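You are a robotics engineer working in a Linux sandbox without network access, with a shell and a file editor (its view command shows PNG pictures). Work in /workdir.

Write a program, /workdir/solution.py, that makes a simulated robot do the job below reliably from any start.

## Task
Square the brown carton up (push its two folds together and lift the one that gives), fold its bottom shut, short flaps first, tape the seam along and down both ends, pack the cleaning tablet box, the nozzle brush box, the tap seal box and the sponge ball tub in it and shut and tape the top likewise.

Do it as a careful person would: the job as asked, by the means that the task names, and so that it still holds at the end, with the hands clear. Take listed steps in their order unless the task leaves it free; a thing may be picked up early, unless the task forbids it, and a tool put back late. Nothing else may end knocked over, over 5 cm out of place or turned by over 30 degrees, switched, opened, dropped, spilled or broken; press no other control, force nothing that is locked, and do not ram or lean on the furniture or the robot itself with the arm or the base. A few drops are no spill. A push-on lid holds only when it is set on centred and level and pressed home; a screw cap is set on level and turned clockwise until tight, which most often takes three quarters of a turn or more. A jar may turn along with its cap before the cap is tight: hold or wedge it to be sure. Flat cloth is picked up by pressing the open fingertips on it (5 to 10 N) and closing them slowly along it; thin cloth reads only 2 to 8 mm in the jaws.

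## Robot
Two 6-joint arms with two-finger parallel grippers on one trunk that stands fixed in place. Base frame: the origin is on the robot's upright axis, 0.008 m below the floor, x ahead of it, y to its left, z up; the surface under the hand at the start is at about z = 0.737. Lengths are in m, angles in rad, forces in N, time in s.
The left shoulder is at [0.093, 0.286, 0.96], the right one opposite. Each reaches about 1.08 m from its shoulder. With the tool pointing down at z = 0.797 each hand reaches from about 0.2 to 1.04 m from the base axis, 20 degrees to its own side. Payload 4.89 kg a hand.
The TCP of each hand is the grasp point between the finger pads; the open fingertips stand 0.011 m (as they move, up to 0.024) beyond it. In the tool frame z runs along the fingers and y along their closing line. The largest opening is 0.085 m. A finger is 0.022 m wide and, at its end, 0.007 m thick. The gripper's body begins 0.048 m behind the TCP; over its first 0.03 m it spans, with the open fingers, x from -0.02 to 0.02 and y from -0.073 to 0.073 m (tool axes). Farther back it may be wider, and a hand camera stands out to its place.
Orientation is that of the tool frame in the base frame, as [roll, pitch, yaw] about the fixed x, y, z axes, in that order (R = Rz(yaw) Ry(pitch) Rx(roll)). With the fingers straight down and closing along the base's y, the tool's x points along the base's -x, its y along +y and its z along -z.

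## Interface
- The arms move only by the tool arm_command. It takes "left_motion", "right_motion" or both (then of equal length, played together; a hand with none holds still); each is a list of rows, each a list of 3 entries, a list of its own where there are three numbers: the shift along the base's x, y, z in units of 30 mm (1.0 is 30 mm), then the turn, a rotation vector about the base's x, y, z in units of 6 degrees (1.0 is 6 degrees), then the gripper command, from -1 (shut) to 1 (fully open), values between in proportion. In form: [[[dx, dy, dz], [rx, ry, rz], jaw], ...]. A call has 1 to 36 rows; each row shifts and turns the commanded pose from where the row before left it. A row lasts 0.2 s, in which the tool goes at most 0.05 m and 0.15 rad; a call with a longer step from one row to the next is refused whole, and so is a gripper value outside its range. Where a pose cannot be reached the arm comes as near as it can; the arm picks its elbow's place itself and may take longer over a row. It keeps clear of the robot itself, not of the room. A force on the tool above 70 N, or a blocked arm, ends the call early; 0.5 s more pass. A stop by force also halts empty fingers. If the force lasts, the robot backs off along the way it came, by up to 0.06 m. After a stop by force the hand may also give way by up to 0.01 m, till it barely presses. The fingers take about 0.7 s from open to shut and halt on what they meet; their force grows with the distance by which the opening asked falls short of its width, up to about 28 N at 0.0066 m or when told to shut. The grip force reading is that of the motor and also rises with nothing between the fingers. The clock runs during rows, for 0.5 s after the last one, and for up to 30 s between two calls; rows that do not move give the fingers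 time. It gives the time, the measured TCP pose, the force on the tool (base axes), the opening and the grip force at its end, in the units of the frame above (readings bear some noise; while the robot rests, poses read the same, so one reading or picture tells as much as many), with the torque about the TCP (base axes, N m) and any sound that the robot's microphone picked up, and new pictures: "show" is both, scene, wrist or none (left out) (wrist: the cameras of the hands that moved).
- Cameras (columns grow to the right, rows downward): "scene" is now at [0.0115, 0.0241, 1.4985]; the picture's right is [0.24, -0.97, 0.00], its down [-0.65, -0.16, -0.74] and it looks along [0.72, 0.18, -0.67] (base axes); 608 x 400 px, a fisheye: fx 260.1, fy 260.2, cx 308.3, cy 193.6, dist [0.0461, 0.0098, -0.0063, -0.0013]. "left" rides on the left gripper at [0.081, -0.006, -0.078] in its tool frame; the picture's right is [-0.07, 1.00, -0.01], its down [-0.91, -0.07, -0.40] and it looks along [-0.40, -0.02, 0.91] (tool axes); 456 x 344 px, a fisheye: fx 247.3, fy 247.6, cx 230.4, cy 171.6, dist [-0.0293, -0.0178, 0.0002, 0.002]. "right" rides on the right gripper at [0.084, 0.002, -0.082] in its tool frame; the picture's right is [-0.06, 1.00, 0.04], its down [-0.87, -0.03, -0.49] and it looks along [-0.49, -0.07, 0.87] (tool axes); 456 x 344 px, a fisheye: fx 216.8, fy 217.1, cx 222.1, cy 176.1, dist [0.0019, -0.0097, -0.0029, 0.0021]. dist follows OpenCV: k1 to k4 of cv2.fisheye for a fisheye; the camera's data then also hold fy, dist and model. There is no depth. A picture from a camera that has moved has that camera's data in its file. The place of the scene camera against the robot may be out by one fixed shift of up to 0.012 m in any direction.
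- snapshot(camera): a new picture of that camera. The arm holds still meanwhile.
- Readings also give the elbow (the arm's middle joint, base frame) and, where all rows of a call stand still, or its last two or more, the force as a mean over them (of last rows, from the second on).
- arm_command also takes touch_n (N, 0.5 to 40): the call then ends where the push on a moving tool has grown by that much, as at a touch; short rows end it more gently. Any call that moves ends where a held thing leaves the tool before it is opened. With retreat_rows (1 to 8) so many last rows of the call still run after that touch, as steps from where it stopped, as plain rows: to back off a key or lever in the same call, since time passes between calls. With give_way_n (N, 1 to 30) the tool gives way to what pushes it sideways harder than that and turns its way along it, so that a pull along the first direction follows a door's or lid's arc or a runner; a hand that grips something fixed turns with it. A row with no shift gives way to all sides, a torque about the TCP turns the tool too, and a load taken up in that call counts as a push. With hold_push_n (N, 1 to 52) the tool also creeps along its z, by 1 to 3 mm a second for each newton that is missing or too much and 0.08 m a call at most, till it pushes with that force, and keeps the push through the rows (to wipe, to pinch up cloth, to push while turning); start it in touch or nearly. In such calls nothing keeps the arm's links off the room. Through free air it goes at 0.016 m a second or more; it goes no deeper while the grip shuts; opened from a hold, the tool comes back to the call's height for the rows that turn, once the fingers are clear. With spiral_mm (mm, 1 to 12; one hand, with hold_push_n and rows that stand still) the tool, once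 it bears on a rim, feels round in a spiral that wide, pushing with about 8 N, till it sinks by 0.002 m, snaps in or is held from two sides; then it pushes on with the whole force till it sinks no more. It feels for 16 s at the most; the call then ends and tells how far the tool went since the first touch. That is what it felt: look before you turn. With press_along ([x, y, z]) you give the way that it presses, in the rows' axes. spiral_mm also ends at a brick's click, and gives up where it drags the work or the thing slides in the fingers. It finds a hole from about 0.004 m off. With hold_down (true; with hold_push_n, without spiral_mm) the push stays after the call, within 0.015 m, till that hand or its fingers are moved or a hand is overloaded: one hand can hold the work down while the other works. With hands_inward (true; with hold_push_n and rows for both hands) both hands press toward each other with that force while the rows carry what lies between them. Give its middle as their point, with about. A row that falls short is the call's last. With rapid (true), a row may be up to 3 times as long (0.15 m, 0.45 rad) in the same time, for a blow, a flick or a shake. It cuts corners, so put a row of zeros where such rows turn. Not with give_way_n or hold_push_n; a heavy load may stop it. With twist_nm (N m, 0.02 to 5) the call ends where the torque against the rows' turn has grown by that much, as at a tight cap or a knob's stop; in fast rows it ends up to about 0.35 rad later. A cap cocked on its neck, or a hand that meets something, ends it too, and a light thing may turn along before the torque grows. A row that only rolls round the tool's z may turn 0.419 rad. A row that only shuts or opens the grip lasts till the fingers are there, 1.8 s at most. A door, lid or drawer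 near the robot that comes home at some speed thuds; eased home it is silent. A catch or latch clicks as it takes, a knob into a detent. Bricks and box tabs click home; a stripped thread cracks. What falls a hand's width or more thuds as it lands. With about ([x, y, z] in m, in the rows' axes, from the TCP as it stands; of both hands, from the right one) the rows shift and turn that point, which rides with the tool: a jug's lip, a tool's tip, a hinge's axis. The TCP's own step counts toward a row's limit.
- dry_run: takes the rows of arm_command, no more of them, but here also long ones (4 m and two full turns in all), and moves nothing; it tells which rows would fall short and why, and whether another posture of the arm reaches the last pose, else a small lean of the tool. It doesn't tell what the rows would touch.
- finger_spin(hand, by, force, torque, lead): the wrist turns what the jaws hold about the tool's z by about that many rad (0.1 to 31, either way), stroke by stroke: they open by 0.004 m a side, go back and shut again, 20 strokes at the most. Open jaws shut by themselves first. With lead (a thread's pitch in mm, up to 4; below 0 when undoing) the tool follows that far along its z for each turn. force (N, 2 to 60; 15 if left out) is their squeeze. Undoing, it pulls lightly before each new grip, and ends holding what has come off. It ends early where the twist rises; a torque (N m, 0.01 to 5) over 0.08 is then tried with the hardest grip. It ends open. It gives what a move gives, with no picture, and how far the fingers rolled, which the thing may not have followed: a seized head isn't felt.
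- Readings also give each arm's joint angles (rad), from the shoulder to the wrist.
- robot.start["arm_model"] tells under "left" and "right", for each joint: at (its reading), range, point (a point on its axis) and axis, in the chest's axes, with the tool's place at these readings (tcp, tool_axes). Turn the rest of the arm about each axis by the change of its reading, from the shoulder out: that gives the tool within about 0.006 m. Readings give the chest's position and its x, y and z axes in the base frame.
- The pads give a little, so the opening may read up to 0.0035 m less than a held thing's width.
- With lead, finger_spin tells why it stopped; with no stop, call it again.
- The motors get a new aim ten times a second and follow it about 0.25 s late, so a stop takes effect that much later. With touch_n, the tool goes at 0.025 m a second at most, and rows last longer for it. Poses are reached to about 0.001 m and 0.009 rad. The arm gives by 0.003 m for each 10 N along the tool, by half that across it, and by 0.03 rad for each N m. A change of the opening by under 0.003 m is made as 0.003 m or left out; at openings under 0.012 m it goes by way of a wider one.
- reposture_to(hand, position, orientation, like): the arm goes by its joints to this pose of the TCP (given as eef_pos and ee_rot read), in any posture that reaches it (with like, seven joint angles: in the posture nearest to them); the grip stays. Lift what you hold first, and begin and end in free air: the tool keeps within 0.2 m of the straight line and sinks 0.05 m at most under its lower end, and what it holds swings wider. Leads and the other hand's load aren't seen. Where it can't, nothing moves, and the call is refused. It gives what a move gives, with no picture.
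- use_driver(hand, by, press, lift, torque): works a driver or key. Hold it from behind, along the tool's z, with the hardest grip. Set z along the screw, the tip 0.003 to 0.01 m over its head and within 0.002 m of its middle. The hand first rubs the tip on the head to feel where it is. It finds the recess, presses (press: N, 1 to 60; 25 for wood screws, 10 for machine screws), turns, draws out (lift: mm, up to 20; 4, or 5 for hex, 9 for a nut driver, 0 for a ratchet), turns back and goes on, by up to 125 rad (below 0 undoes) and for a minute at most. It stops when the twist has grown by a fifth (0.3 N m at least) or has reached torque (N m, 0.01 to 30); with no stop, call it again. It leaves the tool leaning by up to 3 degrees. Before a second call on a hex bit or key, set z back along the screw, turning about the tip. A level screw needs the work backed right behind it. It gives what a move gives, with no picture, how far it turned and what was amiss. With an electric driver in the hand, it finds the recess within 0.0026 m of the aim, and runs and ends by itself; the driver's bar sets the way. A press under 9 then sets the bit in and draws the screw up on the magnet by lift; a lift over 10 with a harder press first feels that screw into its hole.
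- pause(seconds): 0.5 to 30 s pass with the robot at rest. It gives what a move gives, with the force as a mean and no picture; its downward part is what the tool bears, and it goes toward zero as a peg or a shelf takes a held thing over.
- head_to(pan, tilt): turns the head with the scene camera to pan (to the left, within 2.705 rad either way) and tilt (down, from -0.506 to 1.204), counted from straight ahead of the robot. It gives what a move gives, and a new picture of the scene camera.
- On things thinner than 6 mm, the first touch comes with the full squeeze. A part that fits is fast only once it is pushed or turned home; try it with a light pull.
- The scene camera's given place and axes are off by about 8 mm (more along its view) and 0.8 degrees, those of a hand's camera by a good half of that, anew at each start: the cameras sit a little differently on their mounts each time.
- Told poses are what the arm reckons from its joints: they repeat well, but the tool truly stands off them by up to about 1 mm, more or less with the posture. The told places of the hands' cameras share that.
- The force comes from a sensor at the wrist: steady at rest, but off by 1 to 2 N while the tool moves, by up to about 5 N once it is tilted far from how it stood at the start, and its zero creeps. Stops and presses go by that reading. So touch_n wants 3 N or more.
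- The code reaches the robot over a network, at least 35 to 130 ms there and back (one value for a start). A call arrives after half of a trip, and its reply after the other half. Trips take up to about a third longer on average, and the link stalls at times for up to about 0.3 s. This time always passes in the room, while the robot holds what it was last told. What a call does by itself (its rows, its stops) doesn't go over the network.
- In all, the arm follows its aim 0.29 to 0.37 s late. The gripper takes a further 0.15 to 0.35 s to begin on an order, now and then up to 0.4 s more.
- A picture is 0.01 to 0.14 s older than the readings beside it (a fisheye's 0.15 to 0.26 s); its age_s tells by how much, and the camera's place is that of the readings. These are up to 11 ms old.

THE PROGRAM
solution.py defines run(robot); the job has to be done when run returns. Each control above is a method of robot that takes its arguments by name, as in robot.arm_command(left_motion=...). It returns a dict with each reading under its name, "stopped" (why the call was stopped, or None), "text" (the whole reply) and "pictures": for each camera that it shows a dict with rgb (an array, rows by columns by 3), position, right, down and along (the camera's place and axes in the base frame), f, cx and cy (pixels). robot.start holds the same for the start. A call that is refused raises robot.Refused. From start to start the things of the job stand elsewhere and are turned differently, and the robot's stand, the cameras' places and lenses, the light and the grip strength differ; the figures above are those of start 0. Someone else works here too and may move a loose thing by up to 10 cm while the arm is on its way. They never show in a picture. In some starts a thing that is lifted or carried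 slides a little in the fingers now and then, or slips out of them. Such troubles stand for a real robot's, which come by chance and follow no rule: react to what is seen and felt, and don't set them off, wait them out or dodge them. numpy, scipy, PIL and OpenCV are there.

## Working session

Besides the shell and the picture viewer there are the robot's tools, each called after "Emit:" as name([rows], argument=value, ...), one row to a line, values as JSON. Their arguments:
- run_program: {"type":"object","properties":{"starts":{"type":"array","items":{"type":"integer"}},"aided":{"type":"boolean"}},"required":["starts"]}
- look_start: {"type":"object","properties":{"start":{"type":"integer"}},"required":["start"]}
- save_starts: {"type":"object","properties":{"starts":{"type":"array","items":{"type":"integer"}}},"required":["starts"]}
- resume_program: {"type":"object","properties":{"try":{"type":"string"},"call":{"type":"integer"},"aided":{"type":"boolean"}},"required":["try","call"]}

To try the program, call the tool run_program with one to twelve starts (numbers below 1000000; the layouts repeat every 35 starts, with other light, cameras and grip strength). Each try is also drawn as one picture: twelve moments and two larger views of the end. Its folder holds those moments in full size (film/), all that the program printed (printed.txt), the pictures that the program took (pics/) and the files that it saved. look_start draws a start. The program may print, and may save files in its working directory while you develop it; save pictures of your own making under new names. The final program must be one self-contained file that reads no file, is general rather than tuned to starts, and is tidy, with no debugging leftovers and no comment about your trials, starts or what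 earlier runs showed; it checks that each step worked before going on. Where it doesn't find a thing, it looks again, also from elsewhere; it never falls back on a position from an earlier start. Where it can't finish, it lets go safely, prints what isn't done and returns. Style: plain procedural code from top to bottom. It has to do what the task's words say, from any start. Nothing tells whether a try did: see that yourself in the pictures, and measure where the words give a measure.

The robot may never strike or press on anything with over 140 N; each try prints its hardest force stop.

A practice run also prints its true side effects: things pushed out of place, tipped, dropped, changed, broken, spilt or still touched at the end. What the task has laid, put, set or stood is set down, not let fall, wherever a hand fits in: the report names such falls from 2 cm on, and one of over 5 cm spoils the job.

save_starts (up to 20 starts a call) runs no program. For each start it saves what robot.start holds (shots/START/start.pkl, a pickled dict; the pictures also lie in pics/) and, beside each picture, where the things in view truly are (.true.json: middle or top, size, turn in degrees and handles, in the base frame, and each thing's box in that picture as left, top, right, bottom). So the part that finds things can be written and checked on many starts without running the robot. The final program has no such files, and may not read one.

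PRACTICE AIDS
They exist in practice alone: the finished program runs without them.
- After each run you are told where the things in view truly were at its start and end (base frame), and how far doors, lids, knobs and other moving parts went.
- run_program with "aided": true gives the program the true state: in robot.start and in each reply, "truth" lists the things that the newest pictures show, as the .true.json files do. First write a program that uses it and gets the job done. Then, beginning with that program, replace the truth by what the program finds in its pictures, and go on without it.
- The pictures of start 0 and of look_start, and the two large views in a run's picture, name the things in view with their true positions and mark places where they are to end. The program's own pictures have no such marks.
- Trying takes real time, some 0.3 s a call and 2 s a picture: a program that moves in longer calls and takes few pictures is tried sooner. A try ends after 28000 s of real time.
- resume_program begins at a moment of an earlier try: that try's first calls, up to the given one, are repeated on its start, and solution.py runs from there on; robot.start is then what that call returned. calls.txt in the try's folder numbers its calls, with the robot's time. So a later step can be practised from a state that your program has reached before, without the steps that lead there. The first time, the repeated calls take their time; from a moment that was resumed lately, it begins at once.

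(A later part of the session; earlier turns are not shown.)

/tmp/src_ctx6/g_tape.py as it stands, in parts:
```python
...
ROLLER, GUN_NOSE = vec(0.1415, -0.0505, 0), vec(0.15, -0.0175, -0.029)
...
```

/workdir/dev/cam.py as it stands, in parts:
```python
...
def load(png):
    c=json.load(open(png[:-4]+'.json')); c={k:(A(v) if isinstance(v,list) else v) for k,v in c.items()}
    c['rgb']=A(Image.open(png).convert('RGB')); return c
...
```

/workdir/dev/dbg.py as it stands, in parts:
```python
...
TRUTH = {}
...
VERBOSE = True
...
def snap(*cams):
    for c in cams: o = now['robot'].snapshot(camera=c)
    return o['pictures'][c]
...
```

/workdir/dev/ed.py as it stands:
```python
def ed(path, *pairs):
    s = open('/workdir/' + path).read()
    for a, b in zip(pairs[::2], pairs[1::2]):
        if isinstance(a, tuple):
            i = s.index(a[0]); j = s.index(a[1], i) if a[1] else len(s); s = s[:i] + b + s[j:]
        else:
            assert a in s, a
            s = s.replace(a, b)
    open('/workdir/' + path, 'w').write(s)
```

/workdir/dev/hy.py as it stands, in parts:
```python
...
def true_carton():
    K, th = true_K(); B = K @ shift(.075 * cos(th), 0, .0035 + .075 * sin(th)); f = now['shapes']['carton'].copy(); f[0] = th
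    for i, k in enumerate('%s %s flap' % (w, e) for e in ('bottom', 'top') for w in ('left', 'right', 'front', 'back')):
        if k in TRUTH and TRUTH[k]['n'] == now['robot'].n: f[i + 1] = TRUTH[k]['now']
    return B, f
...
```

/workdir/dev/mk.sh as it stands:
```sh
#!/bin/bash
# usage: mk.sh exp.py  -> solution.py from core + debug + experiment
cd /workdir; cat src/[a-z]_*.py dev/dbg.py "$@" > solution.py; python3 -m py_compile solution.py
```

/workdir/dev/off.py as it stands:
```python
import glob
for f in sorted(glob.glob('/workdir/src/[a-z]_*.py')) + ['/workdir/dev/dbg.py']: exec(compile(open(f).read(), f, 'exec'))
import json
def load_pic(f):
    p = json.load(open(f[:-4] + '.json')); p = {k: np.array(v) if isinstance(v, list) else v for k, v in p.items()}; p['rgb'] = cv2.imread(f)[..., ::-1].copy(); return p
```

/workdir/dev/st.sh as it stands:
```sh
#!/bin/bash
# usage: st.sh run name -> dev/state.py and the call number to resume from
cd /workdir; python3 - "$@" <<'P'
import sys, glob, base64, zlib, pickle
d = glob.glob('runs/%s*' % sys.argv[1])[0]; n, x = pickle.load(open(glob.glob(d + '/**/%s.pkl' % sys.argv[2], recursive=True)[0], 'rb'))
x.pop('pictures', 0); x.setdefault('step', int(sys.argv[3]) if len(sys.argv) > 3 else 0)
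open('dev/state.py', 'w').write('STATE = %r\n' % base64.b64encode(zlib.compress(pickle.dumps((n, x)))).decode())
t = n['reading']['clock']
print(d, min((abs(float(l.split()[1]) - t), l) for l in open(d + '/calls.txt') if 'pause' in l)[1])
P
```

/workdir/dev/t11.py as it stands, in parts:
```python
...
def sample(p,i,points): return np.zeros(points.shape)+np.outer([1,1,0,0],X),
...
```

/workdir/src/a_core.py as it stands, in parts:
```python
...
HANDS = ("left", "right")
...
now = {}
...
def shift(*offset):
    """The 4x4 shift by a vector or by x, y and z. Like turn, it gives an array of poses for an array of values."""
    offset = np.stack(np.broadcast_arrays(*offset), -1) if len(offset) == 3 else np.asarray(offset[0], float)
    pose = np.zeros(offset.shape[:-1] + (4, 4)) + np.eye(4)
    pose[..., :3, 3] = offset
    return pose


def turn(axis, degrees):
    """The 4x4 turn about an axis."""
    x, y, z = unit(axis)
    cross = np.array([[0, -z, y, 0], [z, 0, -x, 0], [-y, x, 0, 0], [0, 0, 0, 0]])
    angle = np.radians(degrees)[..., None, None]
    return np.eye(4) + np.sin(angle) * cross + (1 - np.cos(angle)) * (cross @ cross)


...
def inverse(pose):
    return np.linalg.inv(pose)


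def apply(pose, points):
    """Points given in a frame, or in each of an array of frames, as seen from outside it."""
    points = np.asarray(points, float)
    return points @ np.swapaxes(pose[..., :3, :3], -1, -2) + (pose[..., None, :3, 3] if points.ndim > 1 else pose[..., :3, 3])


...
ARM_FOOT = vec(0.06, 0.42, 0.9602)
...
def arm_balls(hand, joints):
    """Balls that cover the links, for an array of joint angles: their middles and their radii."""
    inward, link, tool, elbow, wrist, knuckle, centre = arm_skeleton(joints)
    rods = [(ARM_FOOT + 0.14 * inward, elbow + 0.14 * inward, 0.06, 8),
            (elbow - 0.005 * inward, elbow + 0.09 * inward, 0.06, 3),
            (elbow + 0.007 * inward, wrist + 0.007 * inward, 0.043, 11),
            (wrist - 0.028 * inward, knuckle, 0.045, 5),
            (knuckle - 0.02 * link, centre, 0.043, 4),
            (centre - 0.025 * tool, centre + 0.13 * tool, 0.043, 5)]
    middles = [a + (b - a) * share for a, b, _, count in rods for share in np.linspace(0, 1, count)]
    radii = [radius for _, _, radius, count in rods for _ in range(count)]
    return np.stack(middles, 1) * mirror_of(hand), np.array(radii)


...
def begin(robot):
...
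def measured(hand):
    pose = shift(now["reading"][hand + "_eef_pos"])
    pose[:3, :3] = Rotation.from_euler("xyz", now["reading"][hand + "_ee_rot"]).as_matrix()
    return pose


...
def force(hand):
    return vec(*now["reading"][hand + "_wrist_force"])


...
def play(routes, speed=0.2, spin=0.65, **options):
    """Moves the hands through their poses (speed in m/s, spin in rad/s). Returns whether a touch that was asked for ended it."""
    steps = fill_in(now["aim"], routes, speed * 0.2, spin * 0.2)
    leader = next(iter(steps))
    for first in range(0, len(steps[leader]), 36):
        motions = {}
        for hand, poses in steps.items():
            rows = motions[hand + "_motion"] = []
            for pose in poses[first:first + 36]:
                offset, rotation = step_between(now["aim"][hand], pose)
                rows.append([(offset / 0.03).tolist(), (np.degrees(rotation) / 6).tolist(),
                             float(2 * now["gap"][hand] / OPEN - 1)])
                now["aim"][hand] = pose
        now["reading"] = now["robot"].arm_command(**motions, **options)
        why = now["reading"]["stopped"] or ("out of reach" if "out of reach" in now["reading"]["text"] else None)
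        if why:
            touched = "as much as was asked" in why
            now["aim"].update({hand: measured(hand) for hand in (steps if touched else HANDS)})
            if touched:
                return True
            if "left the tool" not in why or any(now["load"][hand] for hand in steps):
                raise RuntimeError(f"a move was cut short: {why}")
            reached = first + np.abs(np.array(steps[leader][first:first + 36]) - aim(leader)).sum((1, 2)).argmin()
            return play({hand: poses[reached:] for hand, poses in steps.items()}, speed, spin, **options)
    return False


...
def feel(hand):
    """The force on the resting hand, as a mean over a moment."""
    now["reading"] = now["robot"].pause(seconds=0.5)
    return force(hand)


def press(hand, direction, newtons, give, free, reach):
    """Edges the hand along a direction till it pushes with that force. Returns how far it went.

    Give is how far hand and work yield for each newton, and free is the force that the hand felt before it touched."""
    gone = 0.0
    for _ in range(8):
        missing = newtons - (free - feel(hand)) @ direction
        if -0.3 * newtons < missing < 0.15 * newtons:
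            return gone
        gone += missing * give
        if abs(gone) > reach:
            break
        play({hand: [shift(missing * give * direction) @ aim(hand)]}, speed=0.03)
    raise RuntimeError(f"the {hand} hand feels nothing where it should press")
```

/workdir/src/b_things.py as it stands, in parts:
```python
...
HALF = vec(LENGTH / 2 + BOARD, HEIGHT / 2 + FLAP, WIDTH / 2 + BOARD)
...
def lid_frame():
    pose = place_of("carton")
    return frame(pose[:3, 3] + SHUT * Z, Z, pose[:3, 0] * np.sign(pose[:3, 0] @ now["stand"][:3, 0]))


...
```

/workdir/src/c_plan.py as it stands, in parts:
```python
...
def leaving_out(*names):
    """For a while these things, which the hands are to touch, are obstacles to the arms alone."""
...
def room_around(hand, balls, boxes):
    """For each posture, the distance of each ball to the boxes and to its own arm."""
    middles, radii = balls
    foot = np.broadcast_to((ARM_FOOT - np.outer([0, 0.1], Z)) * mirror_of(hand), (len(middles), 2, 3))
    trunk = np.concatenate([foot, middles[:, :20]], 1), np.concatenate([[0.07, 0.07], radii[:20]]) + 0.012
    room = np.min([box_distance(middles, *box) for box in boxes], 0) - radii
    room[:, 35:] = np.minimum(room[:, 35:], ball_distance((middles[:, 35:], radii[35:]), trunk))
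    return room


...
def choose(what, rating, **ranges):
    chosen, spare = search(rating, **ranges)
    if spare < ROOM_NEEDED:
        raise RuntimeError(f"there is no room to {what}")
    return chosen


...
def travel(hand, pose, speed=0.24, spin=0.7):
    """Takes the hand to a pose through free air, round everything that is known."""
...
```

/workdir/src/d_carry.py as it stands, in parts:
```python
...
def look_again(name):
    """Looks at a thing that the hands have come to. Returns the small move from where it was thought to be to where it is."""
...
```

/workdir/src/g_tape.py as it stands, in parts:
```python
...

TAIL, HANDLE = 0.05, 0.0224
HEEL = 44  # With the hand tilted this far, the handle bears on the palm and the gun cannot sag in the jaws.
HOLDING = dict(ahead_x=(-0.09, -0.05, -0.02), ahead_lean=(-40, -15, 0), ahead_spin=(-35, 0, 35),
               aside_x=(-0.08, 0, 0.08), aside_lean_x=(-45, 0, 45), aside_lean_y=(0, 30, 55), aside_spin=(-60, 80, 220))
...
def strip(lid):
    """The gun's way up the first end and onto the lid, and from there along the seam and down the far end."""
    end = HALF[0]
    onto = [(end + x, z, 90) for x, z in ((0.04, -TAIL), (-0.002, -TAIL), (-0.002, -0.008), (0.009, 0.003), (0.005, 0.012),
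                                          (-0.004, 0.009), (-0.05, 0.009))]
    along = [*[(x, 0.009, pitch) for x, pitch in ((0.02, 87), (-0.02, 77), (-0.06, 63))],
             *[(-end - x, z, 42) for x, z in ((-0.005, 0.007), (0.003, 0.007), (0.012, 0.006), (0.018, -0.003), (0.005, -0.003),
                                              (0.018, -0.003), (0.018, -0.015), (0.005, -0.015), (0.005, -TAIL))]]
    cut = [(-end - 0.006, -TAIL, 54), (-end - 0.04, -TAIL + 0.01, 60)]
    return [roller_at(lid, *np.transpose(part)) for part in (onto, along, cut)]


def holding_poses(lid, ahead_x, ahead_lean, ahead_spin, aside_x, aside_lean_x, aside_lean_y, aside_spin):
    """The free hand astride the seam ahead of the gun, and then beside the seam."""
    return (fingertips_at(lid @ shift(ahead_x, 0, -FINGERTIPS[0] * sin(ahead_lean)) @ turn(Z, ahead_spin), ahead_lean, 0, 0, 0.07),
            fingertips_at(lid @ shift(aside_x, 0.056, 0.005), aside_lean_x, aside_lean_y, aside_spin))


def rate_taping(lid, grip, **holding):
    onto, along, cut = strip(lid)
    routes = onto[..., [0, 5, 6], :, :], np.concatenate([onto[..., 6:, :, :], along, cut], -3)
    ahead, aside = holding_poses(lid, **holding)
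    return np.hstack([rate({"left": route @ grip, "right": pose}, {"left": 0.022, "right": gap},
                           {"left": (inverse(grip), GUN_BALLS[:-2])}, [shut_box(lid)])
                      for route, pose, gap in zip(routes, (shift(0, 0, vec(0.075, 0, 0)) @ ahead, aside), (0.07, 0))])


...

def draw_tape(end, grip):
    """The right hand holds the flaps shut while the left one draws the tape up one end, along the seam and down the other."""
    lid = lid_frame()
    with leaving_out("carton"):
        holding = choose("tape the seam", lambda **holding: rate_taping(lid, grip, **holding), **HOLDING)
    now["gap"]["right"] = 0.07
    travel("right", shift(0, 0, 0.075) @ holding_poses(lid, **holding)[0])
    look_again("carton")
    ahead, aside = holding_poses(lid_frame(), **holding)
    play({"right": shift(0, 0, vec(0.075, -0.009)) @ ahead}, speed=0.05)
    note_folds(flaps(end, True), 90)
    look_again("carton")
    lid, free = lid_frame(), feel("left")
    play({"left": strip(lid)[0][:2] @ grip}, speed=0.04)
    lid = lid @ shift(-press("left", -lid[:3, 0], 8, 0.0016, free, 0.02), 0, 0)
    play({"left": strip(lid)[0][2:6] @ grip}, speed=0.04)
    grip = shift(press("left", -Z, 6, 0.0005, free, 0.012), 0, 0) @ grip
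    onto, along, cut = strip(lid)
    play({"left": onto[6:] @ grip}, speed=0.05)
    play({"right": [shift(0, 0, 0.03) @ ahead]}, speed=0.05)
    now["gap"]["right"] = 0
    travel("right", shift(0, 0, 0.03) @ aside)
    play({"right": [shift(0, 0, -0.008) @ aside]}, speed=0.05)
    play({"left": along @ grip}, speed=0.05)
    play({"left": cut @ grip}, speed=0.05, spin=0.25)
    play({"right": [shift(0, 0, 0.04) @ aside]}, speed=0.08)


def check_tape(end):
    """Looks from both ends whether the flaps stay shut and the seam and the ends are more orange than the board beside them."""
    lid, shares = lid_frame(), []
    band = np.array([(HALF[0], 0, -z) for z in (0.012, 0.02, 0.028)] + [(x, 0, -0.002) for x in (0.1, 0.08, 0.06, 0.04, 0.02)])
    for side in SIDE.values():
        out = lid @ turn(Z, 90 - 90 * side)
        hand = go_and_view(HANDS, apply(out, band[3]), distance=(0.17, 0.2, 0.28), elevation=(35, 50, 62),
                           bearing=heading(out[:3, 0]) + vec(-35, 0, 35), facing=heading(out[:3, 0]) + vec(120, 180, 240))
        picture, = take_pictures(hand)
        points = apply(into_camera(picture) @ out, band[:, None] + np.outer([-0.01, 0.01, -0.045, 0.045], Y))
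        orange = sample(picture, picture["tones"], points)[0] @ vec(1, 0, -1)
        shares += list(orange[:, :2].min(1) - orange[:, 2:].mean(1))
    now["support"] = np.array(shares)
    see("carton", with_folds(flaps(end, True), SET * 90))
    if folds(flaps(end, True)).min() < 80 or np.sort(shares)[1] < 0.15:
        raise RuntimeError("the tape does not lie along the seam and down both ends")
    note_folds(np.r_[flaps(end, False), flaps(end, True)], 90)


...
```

```bash
cd /workdir && rm -rf dev/bak && cp -r src dev/bak
python3 - <<'E'
import sys; sys.path.insert(0,'dev')
from ed import ed
ed('src/g_tape.py',
('    onto = [(end + x','    cut = ['), '''    onto = [(end + x, z, 90) for x, z in ((0.04, -TAIL), (0.001, -TAIL), (0.001, -0.008), (0.012, 0.003), (0.006, 0.013),
                                          (-0.008, 0.012), (-0.012, 0.0085), (-0.05, 0.0085))]
    along = [*[(x, z, pitch) for x, z, pitch in ((end - 0.05, 0.008, 90), (0.02, 0.008, 87), (-0.02, 0.008, 77), (-0.06, 0.0075, 63))],
             *[(-end - x, z, 42) for x, z in ((-0.008, 0.006), (0.003, 0.006), (0.012, 0.006), (0.018, -0.003), (0.005, -0.003),
                                              (0.018, -0.003), (0.018, -0.015), (0.005, -0.015), (0.005, -TAIL))]]
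''',
'routes = onto[..., [0, 5, 6], :, :], np.concatenate([onto[..., 6:, :, :], along, cut], -3)', 'routes = onto[..., [0, 6, 7], :, :], np.concatenate([along, cut], -3)',
'def draw_tape(', '''def bear_on(face, grip, give, free):
    """Presses the roller on a face of the carton (a frame with z out of it). Returns the grip on the gun that this touch tells."""
    press("left", -face[:3, 2], 7, give, free, 0.02)
    gun = measured("left") @ inverse(grip)
    gap = apply(inverse(face) @ gun, ROLLER)[2] - ROLLER_RADIUS
    return inverse(shift(-gap * face[:3, 2]) @ gun) @ measured("left")


def draw_tape(''',
('    lid = lid @ shift(-press(','    play({"right": [shift(0, 0, 0.03) @ ahead]}'), '''    grip = bear_on(lid @ shift(HALF[0], 0, 0) @ turn(Y, 90), grip, 0.0014, free)
    for part in (onto[1:7], onto[6:]):
        play({"left": part @ grip}, speed=0.04)
        grip = bear_on(lid, grip, 0.00045, free)
''',
'''    play({"left": strip(lid)[0][:2] @ grip}, speed=0.04)''','''    onto, along, cut = strip(lid)
    play({"left": onto[:2] @ grip}, speed=0.04)''',
'TAIL, HANDLE = 0.05, 0.0224','TAIL, HANDLE, ROLLER_RADIUS = 0.05, 0.0224, 0.012',
'the seam and the ends are more orange than the board beside them','the seam and the ends differ from the bare board beside them',
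('        orange = sample(','    now["support"] = np.array'),'''        tones, _ = sample(picture, picture["tones"], points)
        shares += list(np.linalg.norm(tones[:, :2] - tones[:, 2:], axis=-1).min(1))
''','np.sort(shares)[1] < 0.15','np.sort(shares)[1] < 0.12')
E
cat > dev/x2.py <<'E'
LAST = 7; VERBOSE = False
def lg(tag):
    f = feel('left') - FREE[0]; snap('scene', 'left'); L = lid_frame()
    g = apply(inverse(L), TRUTH['red tape gun']['centre']); h = apply(inverse(L) @ measured('left') @ now['load']['left'][0], [(0, 0, 0), ROLLER])
    print(tag, 'roller', (h[1] * 1000).round(0), 'F', (f @ L[:3, :3]).round(1), 'gun', ((g - h[0]) * 1000).round(0), 'car', (apply(inverse(L), true_carton()[0][:3, 3]) * 1000).round(0), 'R', force('right')[2].round(0), now['heard'].replace('heard:', '')); now['heard'] = ''
FREE = [0]
def run(robot):
    begin(robot); grip = grip0 = inverse(now['load']['left'][0]); lid = lid_frame()
    with leaving_out("carton"):
        holding = choose("tape the seam", lambda **holding: rate_taping(lid, grip, **holding), **HOLDING)
    ahead, aside = holding_poses(lid_frame(), **holding)
    look_again("carton")
    lid, free = lid_frame(), feel("left"); FREE[0] = free
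    def slow(R, **k):
        for r in R: play({"left": [r]}, **k); lg('')
    def d(): lg('%s' % ((grip0 - grip)[:2, 3] * 1000).round(1))
    onto, along, cut = strip(lid); lg('free')
    play({"left": onto[:2] @ grip}, speed=0.04)
    grip = bear_on(lid @ shift(HALF[0], 0, 0) @ turn(Y, 90), grip, 0.0014, free); d()
    slow(onto[1:3] @ grip, speed=.04)
    for part in (onto[3:7], onto[6:]):
        play({"left": part @ grip}, speed=0.04); lg('')
        grip = bear_on(lid, grip, 0.00045, free); d()
    play({"right": [shift(0, 0, 0.03) @ ahead]}, speed=0.05)
    now["gap"]["right"] = 0
    travel("right", shift(0, 0, 0.03) @ aside)
    play({"right": [shift(0, 0, -0.008) @ aside]}, speed=0.05)
    slow(along @ grip, speed=0.05)
    slow(cut @ grip, speed=0.05, spin=0.25)
E
python3 - <<'E'
import pickle
for k in range(29,37):
    n,x=pickle.load(open('/workdir/runs/085_start19/look%03d.pkl'%k,'rb')); print(k,x['by'])
E
cat dev/v7.py
```

```text
29 take_pictures see see
30 take_pictures see see
31 take_pictures see_off_table see_off_table
32 take_pictures see see
33 take_pictures see see
34 take_pictures check_tape tape_seam
35 take_pictures check_tape tape_seam
36 take_pictures see see
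# the pictures of check_tape with its sample points
exec(open('/workdir/dev/looks.py').read())
ims = []
for a in sys.argv[1:]:
  run = runname(a); side = -1
  for k in range(1, count(run) + 1):
    if 'check_tape' != load_look(run, k)[1]['what']: continue
    x, (p,), T = enter_cal(run, k); out = lid_frame() @ turn(Z, 90 - 90 * side); side = -side
    band = np.array([(HALF[0], 0, -z) for z in (0.012, 0.02, 0.028)] + [(x, 0, -0.002) for x in (0.1, 0.08, 0.06, 0.04, 0.02)])
    points = apply(into_camera(p) @ out, band[:, None] + np.outer([-0.01, 0.01, -0.045, 0.045], Y))
    orange = sample(p, p["tones"], points)[0] @ vec(1, 0, -1); print(a, k, (orange[:, :2].min(1) - orange[:, 2:].mean(1)).round(2), in_sight(p, points).all(1) * 1)
    im = p['rgb'].copy()
    for q in project(p, points)[0].reshape(-1, 2): cv2.circle(im, tuple(np.rint(q).astype(int)), 1, (0, 255, 255), -1)
    ims.append(label(im, str(k)))
montage(ims, min(4, len(ims)), 400)
```

```bash
cd /workdir && export OMP_NUM_THREADS=1 OPENBLAS_NUM_THREADS=1 && sed -i 's/orange = sample(p, p\["tones"\], points)\[0\] @ vec(1, 0, -1); print(a, k, (orange\[:, :2\].min(1) - orange\[:, 2:\].mean(1)).round(2)/tones = sample(p, p["tones"], points)[0]; print(a, k, np.linalg.norm(tones[:, :2] - tones[:, 2:], axis=-1).min(1).round(2)/' dev/v7.py && python3 dev/v7.py 085_start19 081_start22; dev/st.sh 085_start19 look033 && dev/mk.sh dev/hy.py dev/x2.py dev/state.py
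```

```text
085_start19 34 [0.2  0.22 0.31 0.78 0.7  0.3  0.1  0.16] [1 1 1 1 1 1 1 1]
085_start19 35 [0.56 0.55 0.48 0.41 0.36 0.37 0.39 0.49] [1 1 1 1 1 1 1 1]
085_start19 41 [0.07 0.05 0.03 0.01 0.02 0.01 0.08 0.24] [1 1 1 1 1 1 1 0]
085_start19 42 [0.01 0.01 0.04 0.01 0.   0.   0.01 0.01] [1 1 1 1 1 1 1 1]
081_start22 13 [0.38 0.37 0.42 0.42 0.49 0.59 0.63 0.68] [1 1 1 1 1 1 1 0]
081_start22 14 [0.03 0.03 0.   0.52 0.52 0.58 0.58 0.57] [1 1 1 1 1 1 1 1]
081_start22 20 [0.41 0.37 0.42 0.44 0.49 0.58 0.68 0.6 ] [1 1 1 1 1 1 1 0]
081_start22 21 [0.37 0.41 0.39 0.55 0.5  0.58 0.56 0.55] [1 1 1 1 1 1 1 1]
runs/085_start19 224 645.3 s pause
```

Emit:
resume_program(try="085_start19", call=224, aided=true)

```text
start 19: the program ran to its end; ended at 744 s after 106 calls; force stops 0; side effects: parcel front bottom is still touched; parcel gun is still touched; picture: runs/092_start19/film.png
truly, at the start (base frame, m): brown carton middle [0.67, 0.18, 0.733], turned -108.0 degrees; cleaning tablet box middle [0.821, 0.021, 0.746], turned 38.0 degrees; brown carton inside top [0.628, 0.194, 0.809], turned -108.0 degrees; nozzle brush box middle [0.852, 0.255, 0.743], turned 136.0 degrees; tap seal box middle [0.948, 0.225, 0.743], turned -84.0 degrees; sponge ball tub middle [0.807, 0.361, 0.75], turned 94.0 degrees; red tape gun middle [0.463, -0.197, 0.76], turned 33.0 degrees; brown carton left bottom flap middle [0.6, 0.24, 0.739], turned to 0.0 degrees (shut 90.0, open 0.0); brown carton back wall middle [0.624, 0.038, 0.742], turned to 178.0 degrees (shut 90.0, open 0.0); brown carton back bottom flap middle [0.539, 0.065, 0.742], turned to 0.0 degrees (shut 90.0, open 0.0); brown carton left wall middle [0.681, 0.214, 0.739], turned to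 2.0 degrees (shut 90.0, open 0.0); brown carton back top flap middle [0.708, 0.01, 0.742], turned to 0.0 degrees (shut 90.0, open 0.0); brown carton front bottom flap middle [0.585, 0.208, 0.733], turned to 0.0 degrees (shut 90.0, open 0.0); brown carton left top flap middle [0.762, 0.187, 0.739], turned to 0.0 degrees (shut 90.0, open 0.0); brown carton front top flap middle [0.754, 0.153, 0.733], turned to 0.0 degrees (shut 90.0, open 0.0)
truly, at the end (base frame, m): brown carton middle [0.479, -0.063, 0.857], turned 2.0 degrees; cleaning tablet box middle [0.821, 0.021, 0.746], turned 38.0 degrees; brown carton inside top [0.476, 0.014, 0.902], turned 2.0 degrees; nozzle brush box middle [0.852, 0.255, 0.743], turned 136.0 degrees; tap seal box middle [0.948, 0.225, 0.743], turned -84.0 degrees; sponge ball tub middle [0.807, 0.361, 0.75], turned 94.0 degrees; brown carton left bottom flap middle [0.403, 0.011, 0.903], turned to 91.9 degrees (shut 90.0, open 0.0); brown carton front bottom flap middle [0.477, -0.024, 0.908], turned to 90.4 degrees (shut 90.0, open 0.0); red tape gun middle [0.657, 0.019, 1.016], turned 179.0 degrees; brown carton left wall middle [0.364, 0.01, 0.857], turned to 89.7 degrees (shut 90.0, open 0.0); brown carton back bottom flap middle [0.475, 0.053, 0.908], turned to 90.4 degrees (shut 90.0, open 0.0); brown carton right bottom flap middle [0.55, 0.017, 0.903], turned to 91.7 degrees (shut 90.0, open 0.0); brown carton back wall middle [0.474, 0.091, 0.857], turned to 90.3 degrees (shut 90.0, open 0.0); brown carton front top flap middle [0.479, -0.062, 0.768], turned to 1.1 degrees (shut 90.0, open 0.0); brown carton left top flap middle [0.365, 0.01, 0.772], turned to 0.0 degrees (shut 90.0, open 0.0); brown carton right wall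 middle [0.588, 0.018, 0.857], turned to 89.7 degrees (shut 90.0, open 0.0)
truly, parts that move: brown carton left bottom flap turns from 90 (shut) to 0 (open) degrees: 0 at the start, 0 to 151.5 on the way, 91.9 at the end; brown carton back wall turns from 90 (shut) to 0 (open) degrees: 178 at the start, 45 to 178 on the way, 90.3 at the end; brown carton back bottom flap turns from 90 (shut) to 0 (open) degrees: 0 at the start, -3.1 to 90.4 on the way, 90.4 at the end; brown carton left wall turns from 90 (shut) to 0 (open) degrees: 2 at the start, 2 to 135 on the way, 89.7 at the end; brown carton back top flap turns from 90 (shut) to 0 (open) degrees: 0 at the start, -0.1 to 1.3 on the way, 0.8 at the end; brown carton front bottom flap turns from 90 (shut) to 0 (open) degrees: 0 at the start, 0 to 90.4 on the way, 90.4 at the end; brown carton left top flap turns from 90 (shut) to 0 (open) degrees: 0 at the start, 0 to 0 on the way, 0 at the end; brown carton front top flap turns from 90 (shut) to 0 (open) degrees: 0 at the start, 0 to 1.1 on the way, 1.1 at the end
free roller [152.   0. -48.] F [ 0.   0.1 -0.4] gun [ 2.  0. -0.] car [ -0.   1. -53.] R 14.0 
[0.1 3. ] roller [122.   2. -50.] F [ 6.2 -0.4 -0.8] gun [ 2.  0. -1.] car [ -1.   1. -53.] R 14.0  rip
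 roller [122.   2. -51.] F [ 7.8 -0.4  0.8] gun [ 3.  0. -0.] car [ -1.   1. -53.] R 13.0 
 roller [122.   1.  -9.] F [ 6.5 -0.7 -1. ] gun [ 3.  0. -1.] car [ -1.   1. -53.] R 13.0  rip
 roller [98.  1. 11.] F [ 1.  -0.1  4.4] gun [2. 0. 0.] car [ -1.   1. -53.] R 13.0  rip
[-1.2  3. ] roller [98.  1. 11.] F [ 1.1 -0.   6.6] gun [ 2.  0. -1.] car [ -1.   1. -53.] R 13.0 
 roller [60.  2. 11.] F [ 1.4 -0.3  6.7] gun [ 2.  0. -1.] car [ -1.   1. -53.] R 13.0  rip
[-1.3  3. ] roller [60.  2. 11.] F [ 1.4 -0.2  6.5] gun [ 2.  0. -1.] car [ -1.   1. -53.] R 13.0 
 roller [59.  1. 11.] F [0.9 0.5 8.2] gun [ 2.  0. -1.] car [ -1.   1. -54.] R 26.0 
 roller [16.  0. 11.] F [ 1.2 -0.3 10.2] gun [ 2. -0. -0.] car [ -1.   1. -54.] R 26.0  rip, rip
 roller [-21.   0.  10.] F [ 1.8 -0.3 12.9] gun [ 2.  0. -0.] car [ -1.   1. -54.] R 25.0  rip
 roller [-57.  -1.  10.] F [ 1.5 -0.8 10.1] gun [ 2. -0.  1.] car [ -1.   1. -54.] R 26.0  rip, rip
 roller [-101.   -1.    8.] F [ 1.5 -1.   7.3] gun [2. 0. 2.] car [ -1.   1. -54.] R 26.0  rip, rip
 roller [-120.   -1.    3.] F [-2.3 -0.5  3.1] gun [ 2. -0.  1.] car [ -1.   1. -54.] R 26.0 
 roller [-127.   -0.    3.] F [ 0.6 -0.6 -1.8] gun [ 2. -0.  1.] car [ -1.   1. -54.] R 26.0 
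 roller [-133.   -1.   -6.] F [ 0.6 -0.6 -1.6] gun [ 2. -0.  1.] car [ -1.   1. -54.] R 26.0 
 roller [-127.    0.   -8.] F [-5.6 -0.2 -1.2] gun [ 1. -1.  1.] car [ -1.   0. -54.] R 26.0  rip
 roller [-133.   -1.   -7.] F [ 0.6 -0.4 -1.7] gun [ 2. -0.  0.] car [ -1.   0. -54.] R 26.0 
 roller [-133.   -1.  -18.] F [ 0.5 -0.3 -1.2] gun [ 2. -1.  1.] car [ -1.   0. -54.] R 26.0 
 roller [-128.    0.  -21.] F [-7.2 -0.6  0.3] gun [ 2. -0.  1.] car [ -1.   0. -54.] R 26.0 
 roller [-128.    0.  -56.] F [-6.4  0.   0.2] gun [ 2. -0.  1.] car [ -1.   0. -54.] R 26.0  rip
 roller [-130.   -2.  -55.] F [-6.8 -0.3 -0.8] gun [ 1. -1.  0.] car [  1.  -0. -54.] R 26.0  snap
 roller [-155.   -1.  -43.] F [ 0.5 -0.6 -1.3] gun [ 2. -1.  0.] car [  1.  -0. -54.] R 26.0
```

```bash
cd /workdir && export OMP_NUM_THREADS=1 OPENBLAS_NUM_THREADS=1 && cat dev/p1.py dev/p2.py; python3 dev/p1.py | tail -30; cat runs/085_start34/printed.txt | cut -c1-300; cat runs/085_start10/printed.txt | cut -c1-300; cat dev/t11.py dev/sw.sh dev/fake.py
```

```text
exec(open('/workdir/dev/looks.py').read())
import collections
D=pickle.load(open('runs/086_start10/probe.pkl','rb')); why=collections.Counter(); E=[]
for h,Q,qo,gap,t in D:
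    m=re.search(r'\(row (\d+): ([^;]*);',t); why[m[2] if m else t[:30]]+=1
    if m and 'other arm' in m[2] and int(m[1])>13: E.append((h,Q[int(m[1])-1],qo,gap))
def pair(e):
    h,q,qo,gap=e; (a,ra),(b,rb)=[body_balls(k,tool_poses(k,j[None]),j[None],gap[k]) for k,j in ((h,q),(other(h),qo))]
    d=np.linalg.norm(a[0][:,None]-b[0],axis=-1)-ra[:,None]-rb; return d.min(),*sorted(np.unravel_index(d.argmin(),d.shape))
if __name__=='__main__':
  print(why); G=collections.defaultdict(list)
  def part(i): return 'up' if i<7 else 'uE' if i<8 else 'el' if i<12 else 'fa' if i<21 else 'w0' if i<23 else 'w1' if i<27 else 'w2' if i<31 else 'w3' if i<36 else 'tip' if i<42 else 'kn' if i<46 else 'body' if i<47 else 'cam'
  for e in E:
    d,i,j=pair(e); G[part(i),part(j)].append(round(1000*d))
  for k in sorted(G): print(*k,len(G[k]),*np.percentile(G[k],[0,50,100]).astype(int),end=' | ')
__name__='x'; exec(open('/workdir/dev/p1.py').read())
for e in E:
    d,i,j=pair(e)
    if d<.011 and i>11 or d<.005 : continue
    h,q,qo,gap=e; (a,ra),(b,rb)=[body_balls(k,tool_poses(k,j_[None]),j_[None],gap[k]) for k,j_ in ((h,q),(other(h),qo))]
    dd=np.linalg.norm(a[0][:,None]-b[0],axis=-1)-ra[:,None]-rb; u,v=np.unravel_index(dd.argmin(),dd.shape)
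    k,qq,p,r=(h,q,b[0][v],rb[v]) if u<v else (other(h),qo,a[0][u],ra[u])
    inward,link,tool,elbow,wrist,kn,ce=[x[0] for x in arm_skeleton(qq[None])]; p=p*mirror_of(k)
    o,ax=(elbow,unit(elbow-ARM_FOOT)) if i<12 else (wrist,unit(wrist-elbow))
    print('%d %d %d %s al%d in%d sd%d r%d'%(1000*d,i,j,k[0],*(1000*(p-o)@np.array([ax,inward,np.cross(ax,inward)]).T),1000*r),end=' | ')
Counter({'the arm would meet the other arm': 195, 'every row is in reach': 165})
cam cam 1 -11 -11 -11 | fa kn 1 1 1 1 | fa w3 3 -8 7 9 | kn cam 1 -10 -10 -10 | tip kn 1 1 1 1 | uE cam 2 -4 4 13 | uE w2 3 -5 0 6 | uE w3 18 0 9 40 | up kn 1 15 15 15 | up w1 1 28 28 28 | up w3 2 22 29 37 | w1 cam 1 -12 -12 -12 | w1 kn 7 -9 -5 22 | w1 tip 5 -10 -1 20 | w1 w2 1 -7 -7 -7 | w1 w3 8 -12 -8 -1 | w2 body 1 6 6 6 | w2 cam 2 -7 -3 1 | w2 kn 15 -10 -7 1 | w2 tip 7 -8 -4 1 | w2 w2 4 -11 -8 -7 | w2 w3 23 -11 -7 11 | w3 body 8 -7 1 11 | w3 cam 7 -13 -11 -9 | w3 kn 17 -11 -6 7 | w3 tip 26 -11 -4 4 | w3 w3 29 -13 -7 9 | S0@1   L11 lea 0.26
table 0.7350 S1@52 S2@53 S3@67 S4@119   [125] ['the right forearm leant on something, up to 68 N']
[125] L18 <lambda>/stand_up/carry_to_stand/take/close_on/play/play Trouble while standing it bottom up: a move was cut short: stopped in row 6 (right hand): the arm was blocked (forearm on something outside); the commanded pose is now the measured one
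  [134] ['the right forearm leant on something, up to 73 N']
[134] L19 <lambda>/stand_up/carry_to_stand/take/close_on/play/play Trouble while standing it bottom up: a move was cut short: stopped in row 6 (right hand): the arm was blocked (forearm on something outside); the commanded pose is now the measured one
  [143] ['the right forearm leant on something, up to 68 N']
[143] L20 <lambda>/stand_up/carry_to_stand/take/close_on/play/play Trouble while standing it bottom up: a move was cut short: stopped in row 6 (right hand): the arm was blocked (forearm on something outside); the commanded pose is now the measured one
  [152] ['the right forearm leant on something, up to 62 N']
[152] L21 <lambda>/stand_up/carry_to_stand/take/close_on/play/play Trouble while standing it bottom up: a move was cut short: stopped in row 6 (right hand): the arm was blocked (forearm on something outside); the commanded pose is now the measured one
Not done: standing it bottom up, folding the bottom, taping the bottom, turning the carton over, packing the goods, folding the top, taping the top, putting the tape gun back, taking the hands away
S0@1   [7] STOP stopped in row 16 (right hand): the force on the tool passed its limit at 98 N (the readings are from after the stop); the commanded pose is now the measured one
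[7] L2 survey/go_and_view/make_way/travel/play/play Trouble while finding the things: a move was cut short: stopped in row 16 (right hand): the force on the tool passed its limit at 98 N (the readings are from after the stop); the commanded pose is now the measured one
[51] L9 survey/feel_table/press Trouble while finding the things: the left hand feels nothing where it should press
  L20 lea 0.26
table 0.7387 S1@103 S2@104 S3@118 S4@138   plan carry_to_stand  -0.004@0/6 side=-1 secon=1 camer=1 about=-1 along=0.04 slant=-50 | 1l.room=-0.004@0
S5@170   [173] ['right hand out of reach, approached as far as the arm can: row 17 (row 17: the arm would meet the other arm; short by 0.004 m and 0.017 rad)']
[173] L28 fold_bottom/fold_pair/arrive/travel_both/travel/play/play Trouble while folding the bottom: a move was cut short: out of reach
S6@219 [261] L38 <lambda>/tape_seam/draw_tape/play/play Trouble while taping the bottom: a move was cut short: stopped in row 5 (right hand): the held thing left the tool; the commanded pose is now the measured one
  L41 car 0.67 moved(23 8 0|0)
[292] L41 <lambda>/tape_seam/draw_tape/look_again Trouble while taping the bottom: the carton has moved
  [301] ['left hand out of reach, approached as far as the arm can: row 15 (row 15: the arm would meet the other arm; short by 0.012 m and 0.052 rad)']
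[301] L41 <lambda>/tape_seam/stand_up/slide_carton/clamp_and_move/arrive/travel_both/make_way/travel/play/play Trouble while taping the bottom: a move was cut short: out of reach
  [303] ['left hand out of reach, approached as far as the arm can: row 1 (row 1: the arm would meet the other arm; short by 0.01 m and 0.0 rad)']
Trouble while taping the bottom: a move was cut short: out of reach
  [305] ['left hand out of reach, approached as far as the arm can: row 1 (row 1: the arm would meet the other arm; short by 0.01 m and 0.0 rad)']
Trouble while letting go: a move was cut short: out of reach
  [307] ['left hand out of reach, approached as far as the arm can: row 1 (row 1: the arm would meet the other arm; short by 0.01 m and 0.0 rad)']
Trouble while letting go: a move was cut short: out of reach
  [309] ['left hand out of reach, approached as far as the arm can: row 1 (row 1: the arm would meet the other arm; short by 0.01 m and 0.0 rad)']
Trouble while letting go: a move was cut short: out of reach
  [311] ['left hand out of reach, approached as far as the arm can: row 1 (row 1: the arm would meet the other arm; short by 0.01 m and 0.0 rad)']
Trouble while letting go: a move was cut short: out of reach
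Not done: taping the bottom, turning the carton over, packing the goods, folding the top, taping the top, putting the tape gun back, taking the hands away
exec(open('/workdir/dev/fake.py').read())
import os
QUIET=float(os.environ.get('Q',.015)); STRICT=False
def see(name,*a): pass
def see_off_table(name,pose,hand): return pose
def close_on(name,hand,route,width): play({hand: arrive(name, {hand: route})[hand][:2]}); set_gaps(**{hand:width})
def still_held(): return True
def press(*a): return .002
def take_pictures(*c): return [dict(camera=k,told=np.eye(4),tones=0) for k in c]
def sample(p,i,points): return np.zeros(points.shape)+np.outer([1,1,0,0],X),
def calibrate(*a): pass
def fit_table(*a): pass
def feel_table(): pass
Fake.head_to=lambda s,**k: dict(s.o)
def job(robot,T,s):
    global find_table,find,find_leaflet
    TT=true_things(T); now['things']={}
    def find_table(p): now['table']=table_of(s)
    def find_leaflet(p):
        L=T.get('carton leaflet'); note('leaflet',shift(*L['centre'][:2],now['table'][2,3])@turn(Z,L['yaw']+90)@shift(-.098,0,0) if L else on_table(.47,.42,0))
    def find(name,p):
        if name=='carton': note(name,flat_frame(s)@shift(.075,0,.0061))
        else:
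            if name in GOODS: now['shapes'][name]=TT[name][1][0][1]
            note(name,TT[name][0])
        return True
    for name,step in steps()[:int(os.environ.get('N',99))]: step()
sweep(job)
#!/bin/bash
cat "$@" | grep -v -e 'plan pack' -e 'plan plan' -e 'way .* 0.035' | sed -E 's/^( ?[0-9]+) .*\(([0-9]+s)\)/#\1/' | cut -c1-170 | awk '/^#/{printf "%s ", $0; next}{print ""; printf "%s", $0}'
exec(open('/workdir/dev/off.py').read())
import sys, io, contextlib, traceback; sys.path.insert(0,'/workdir/dev'); from lay import truth
from multiprocessing import Pool
class Fake:
    Refused = RuntimeError
    def __init__(s, n):
        s.start = pickle.load(open('/workdir/shots/%d/start.pkl' % n, 'rb')); s.o = {k: v for k, v in s.start.items() if k != 'pictures'}; s.o.update(text='', stopped=None); s.rows = 0
        s.P = {}
        for h in HANDS: s.P[h] = shift(s.o[h + '_eef_pos']); s.P[h][:3, :3] = Rotation.from_euler('xyz', s.o[h + '_ee_rot']).as_matrix()
    def put(s, h, like=None):
        q0 = np.delete(like if like is not None else s.o[h + '_joint angles'], 2)
        q = solve_joints(h, s.P[h][None])[0][0]
        if np.abs(q - q0).max() > .8: print('  JUMP', h, q - q0)
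        s.o.update({h + '_eef_pos': s.P[h][:3, 3].tolist(), h + '_ee_rot': Rotation.from_matrix(s.P[h][:3, :3]).as_euler('xyz').tolist(), h + '_joint angles': np.insert(q, 2, 0).tolist()})
    def arm_command(s, **k):
        for h in HANDS:
            for d, r, j in k.get(h + '_motion', []):
                s.P[h] = stepped(s.P[h], vec(*d) * .03, np.radians(vec(*r) * 6)); s.put(h); s.o[h + '_gripper_width'] = (j + 1) / 2 * OPEN
        s.rows += len(k.get('left_motion') or k.get('right_motion'))
        return dict(s.o)
    def reposture_to(s, hand, position, orientation, like):
        s.P[hand] = shift(position); s.P[hand][:3, :3] = Rotation.from_euler('xyz', orientation).as_matrix(); s.put(hand, like); return dict(s.o)
    def pause(s, **k): return dict(s.o)
def fake(s):
    robot = setup(Fake(s), s); T = truth(s); now['things'] = true_things(T); LOG.clear(); return robot, T
def _job(s):
    buf = io.StringIO(); t = time.time()
    with contextlib.redirect_stdout(buf):
        try: JOB(*fake(s), s)
        except RuntimeError as e: print('  FAIL', e, [f.name + ':%d' % f.lineno for f in traceback.extract_tb(e.__traceback__)][1:])
    return '%2d %s (%.0fs)\n' % (s, ' '.join('%d' % (1000 * min(m, .04)) for w, m in LOG), time.time() - t) + buf.getvalue()
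def sweep(job):
    global JOB; JOB = job
    with Pool(2) as P:
        for r in P.imap(_job, [int(a) for a in sys.argv[1:]] or range(35)): print(r, end='', flush=True)
```

```bash
cd /workdir && export OMP_NUM_THREADS=1 OPENBLAS_NUM_THREADS=1 && python3 - <<'E'
import sys; sys.path.insert(0,'dev')
from ed import ed
ed('src/a_core.py',
'(ARM_FOOT + 0.14 * inward, elbow + 0.14 * inward, 0.06, 8)','(ARM_FOOT + 0.155 * inward, 0.06 * ARM_FOOT + 0.94 * elbow + 0.16 * inward, 0.078, 8)',
'wrist + 0.007 * inward, 0.043, 11)','wrist + 0.007 * inward, 0.058, 11)',
'if -0.3 * newtons < missing < 0.15 * newtons:','if -2 - 0.2 * newtons < missing < 0.2 * newtons:',
'any(now["load"][hand] for hand in steps)','any(now["load"][hand] and f"{hand} hand" in why for hand in HANDS)')
ed('src/c_plan.py','np.concatenate([[0.07, 0.07], radii[:20]]) + 0.012','np.r_[0.082, 0.082, radii[:20]]')
ed('src/g_tape.py','np.sort(shares)[1] < 0.12','np.sort(shares)[1] < 0.09')
ed('dev/t11.py','np.outer([1,1,0,0],X),','np.outer([1,1,0,0],X),0\ndef bear_on(f,grip,*a): return grip')
E
python3 dev/p1.py; echo; (time Q=.012 python3 dev/t11.py > dev/sweep.txt) 2>&1 | grep real; dev/sw.sh dev/sweep.txt
```

```text
Counter({'the arm would meet the other arm': 195, 'every row is in reach': 165})
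cam cam 1 -11 -11 -11 | fa kn 2 -14 -6 1 | fa w3 4 -23 -7 8 | kn cam 1 -10 -10 -10 | uE cam 2 -14 -9 -4 | uE kn 1 -3 -3 -3 | uE w1 2 -8 -6 -4 | uE w2 7 -4 -3 2 | uE w3 15 -2 4 9 | up w1 1 -4 -4 -4 | w0 tip 2 1 4 7 | w0 w1 1 1 1 1 | w1 cam 1 -12 -12 -12 | w1 kn 6 -9 -5 -3 | w1 tip 3 -10 -5 -1 | w1 w2 1 -7 -7 -7 | w1 w3 8 -12 -8 -1 | w2 body 1 6 6 6 | w2 cam 1 -7 -7 -7 | w2 kn 15 -10 -7 1 | w2 tip 7 -8 -4 1 | w2 w2 4 -11 -8 -7 | w2 w3 22 -11 -7 11 | w3 body 8 -7 1 11 | w3 cam 7 -13 -11 -9 | w3 kn 17 -11 -6 7 | w3 tip 26 -11 -4 4 | w3 w3 29 -13 -7 9 | 
Still running in the background as job /tmp/bash_jobs.1000/d2189bf0be80 (pid 10568).
```

```bash
cd /workdir; cat /tmp/bash_jobs.1000/d2189bf0be80/rc; dev/sw.sh dev/sweep.txt; echo; cat dev/v2.py; sed -n 1,40p dev/looks.py
```

```text
0
# 0 # 1 # 2 # 3 # 4 # 5 # 6 # 7 # 8 
  [255] model: ['right reach -0.003'] travel 223# 9 #10 
  plan carry_to_stand  -0.019@0/6 side=-1 secon=1 camer=1 about=-1 along=0.04 slant=-50 | 1l.room=-0.019@0#11 
  [2] model: ['right part -0.010'] travel 223
  FAIL model ['job:28', 'survey:92', 'go_and_view:53', 'make_way:241', 'travel:223', 'play:51']#12 #13 
  [2] model: ['right part -0.000'] travel 223#14 #15 
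  [2] model: ['right part -0.003'] travel 223#16 #17 #18 #19 
  [2] model: ['right part -0.011'] travel 223
  FAIL model ['job:28', 'survey:92', 'go_and_view:53', 'make_way:241', 'travel:223', 'play:51']#20 #21 #22 
  plan lay_out_work  0.011@3/4 x=0.12 y=0.08 yaw=-25 | 0l.room=0.011@0 0l.joints=0.011@1
  way left 0.018 None 0.0s [ 0.35  0.82  0.88  1.7   0.65 -0.89] [ 1.09  0.88  1.63  3.28  1.66 -3.05] [0.008 0.002] [58 21]
  FAIL the left hand has no free way to where it has to go ['job:28', '<lambda>:28', 'tape_seam:174', 'put:103', 'carry:86', 'travel:221']#23 #24 #25 
  [2] model: ['right part 0.006'] travel 223#26 #27 #28 #29 #30 
  [2] model: ['right part -0.002'] travel 223#31 #32 #33 
  plan lay_out_work  0.009@3/4 x=0.13 y=0.07 yaw=-35 | 0l.room=0.009@1
  FAIL there is no room to lay the gun ready ['job:28', 'lay_out_work:70', 'choose:160']#34 
  plan carry_to_stand  0.004@1/6 side=1 secon=1 camer=1 about=1 along=0.02 slant=47 | 3r.room=0.004@0 3r.things=0.004@1 3r.work=0.008@1
exec(open('/workdir/dev/looks.py').read())
from multiprocessing import Pool
def err(a,b,per=360): return '%d/%d'%(1000*np.linalg.norm((a-b)[:2,3]),abs(wrap(heading(a[:3,0])-heading(b[:3,0]),per)))
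def job(s):
    global BORNE_OUT; BORNE_OUT=0
    ps,T=enter_start(s); t=time.time(); find_table(ps[:1]); o='%2d T %s %.2f'%(s,err(now['table'],table_of(s)),now['support'])
    find_leaflet(ps[:1]); L=truth(s).get('carton leaflet'); o+=' L %.2f %.2f %d %.2f'%(*table_place('leaflet')[:3],now['support'])
    if L: o+=' (%d %d|%d)'%(*apply(inverse(place_of('leaflet')),L['centre'])[:2]*1000,wrap(L['yaw']+90-heading(place_of('leaflet')[:3,0])))
    for k in ('carton','gun',*GOODS):
        if find(k,ps[:1]) and k in T: o+=' %s %s %.2f'%(k[:2],err(place_of(k),T[k][0],1 if k==TUB else 180 if k in GOODS else 360),now['support'])
    return o+' %ds'%(time.time()-t)
with Pool(2) as P:
    for r in P.imap(job,[int(a) for a in sys.argv[1:]] or range(35)): print(r.replace(' 0.',' .'))
exec(open('/workdir/dev/off.py').read())
def load_look(run, k):
    n, x = pickle.load(open('/workdir/runs/%s/look%03d.pkl' % (run, k), 'rb'))
    for p in x['pictures'].values():
        p['rgb'] = cv2.imdecode(p['rgb'], 1)
        for key in ('position', 'right', 'down', 'along'): p[key] = np.array(p[key], float)
    return n, x
def count(run): return len(glob.glob('/workdir/runs/%s/look*.pkl' % run))
def montage(ims, cols, w=None, out='/workdir/dev/v.png'):
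    w = w or ims[0].shape[1]; h = int(w * ims[0].shape[0] / ims[0].shape[1])
    ims = [cv2.resize(i, (w, h), interpolation=cv2.INTER_AREA) for i in ims]; ims += [0 * ims[0]] * (-len(ims) % cols)
    cv2.imwrite(out, np.vstack([np.hstack(ims[i:i + cols]) for i in range(0, len(ims), cols)])[..., ::-1])
def label(im, t): im = im.copy(); cv2.putText(im, t, (4, 24), 0, .8, (0, 255, 255), 2); return im
exec(open('/workdir/dev/aid.py').read().split('def see(name)')[0])
def enter(run, k, mounts=None):
    """Puts now into the state of that look; returns extra, pictures and the true (pose, shape) of the things."""
    n, x = load_look(run, k); now.clear(); now.update(n); upgrade(); now['mounts'] = mounts or dict.fromkeys(CAMERAS, np.eye(4))
    TRUTH.clear(); TRUTH.update(x['truth'])
    class R: n = max([t['n'] for t in TRUTH.values()] + [0])
    now['robot'] = R; T = {k: (P, b[0][1]) for k, (P, b) in true_things().items() if k != 'carton leaflet'}
    try: T['carton'] = true_carton()
    except Exception: pass
    return x, [prepared(c, p) for c, p in x['pictures'].items()], T
def upgrade():
    if 'shapes' not in now:
        now['shapes'] = {"carton": now['folds'], "gun": vec(), "leaflet": vec(), **{name: vec(*SIZES[name]) / 2 for name in GOODS}}; now['things'].pop('carton leaflet')
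        now['shapes'].update({k: now['things'][k][1][0][1] for k in GOODS if k in now['things']})
    now['folds'] = now['shapes']['carton']
def draw(p, model, scenery, zoom=2, crop=None):
    im = cv2.resize(p['rgb'], None, fx=zoom, fy=zoom, interpolation=cv2.INTER_CUBIC); m = into_camera(p) @ model
    o, s, a, side = outline(m, into_camera(p) @ scenery, .008); k = in_sight(p, (m[o] @ s)[:, :3, 0]); o, s, side = o[k], s[k], side[k]; px = (project(p, (m[o] @ s)[:, :3, 0])[0] + .5) * zoom - .5
    for q, t in zip(px, side): cv2.circle(im, tuple(np.rint(q * 16).astype(int)), 20, (0, 255, 0) if t else (0, 255, 255), -1, cv2.LINE_AA, 4)
    if crop and len(px):
        c = (px.min(0) + px.max(0)) / 2; r = int((px.max(0) - px.min(0)).max() * 1.15) + 10
        im = cv2.resize(cv2.getRectSubPix(im, (r, r), tuple(map(float, c))), (crop, crop), interpolation=cv2.INTER_AREA)
    elif crop: im = cv2.resize(im, (crop, crop))
    return im
def true_mounts(run):
    """Camera corrections from the true places of the carton."""
    import os; f = '/workdir/runs/%s/mounts.pkl' % run
```

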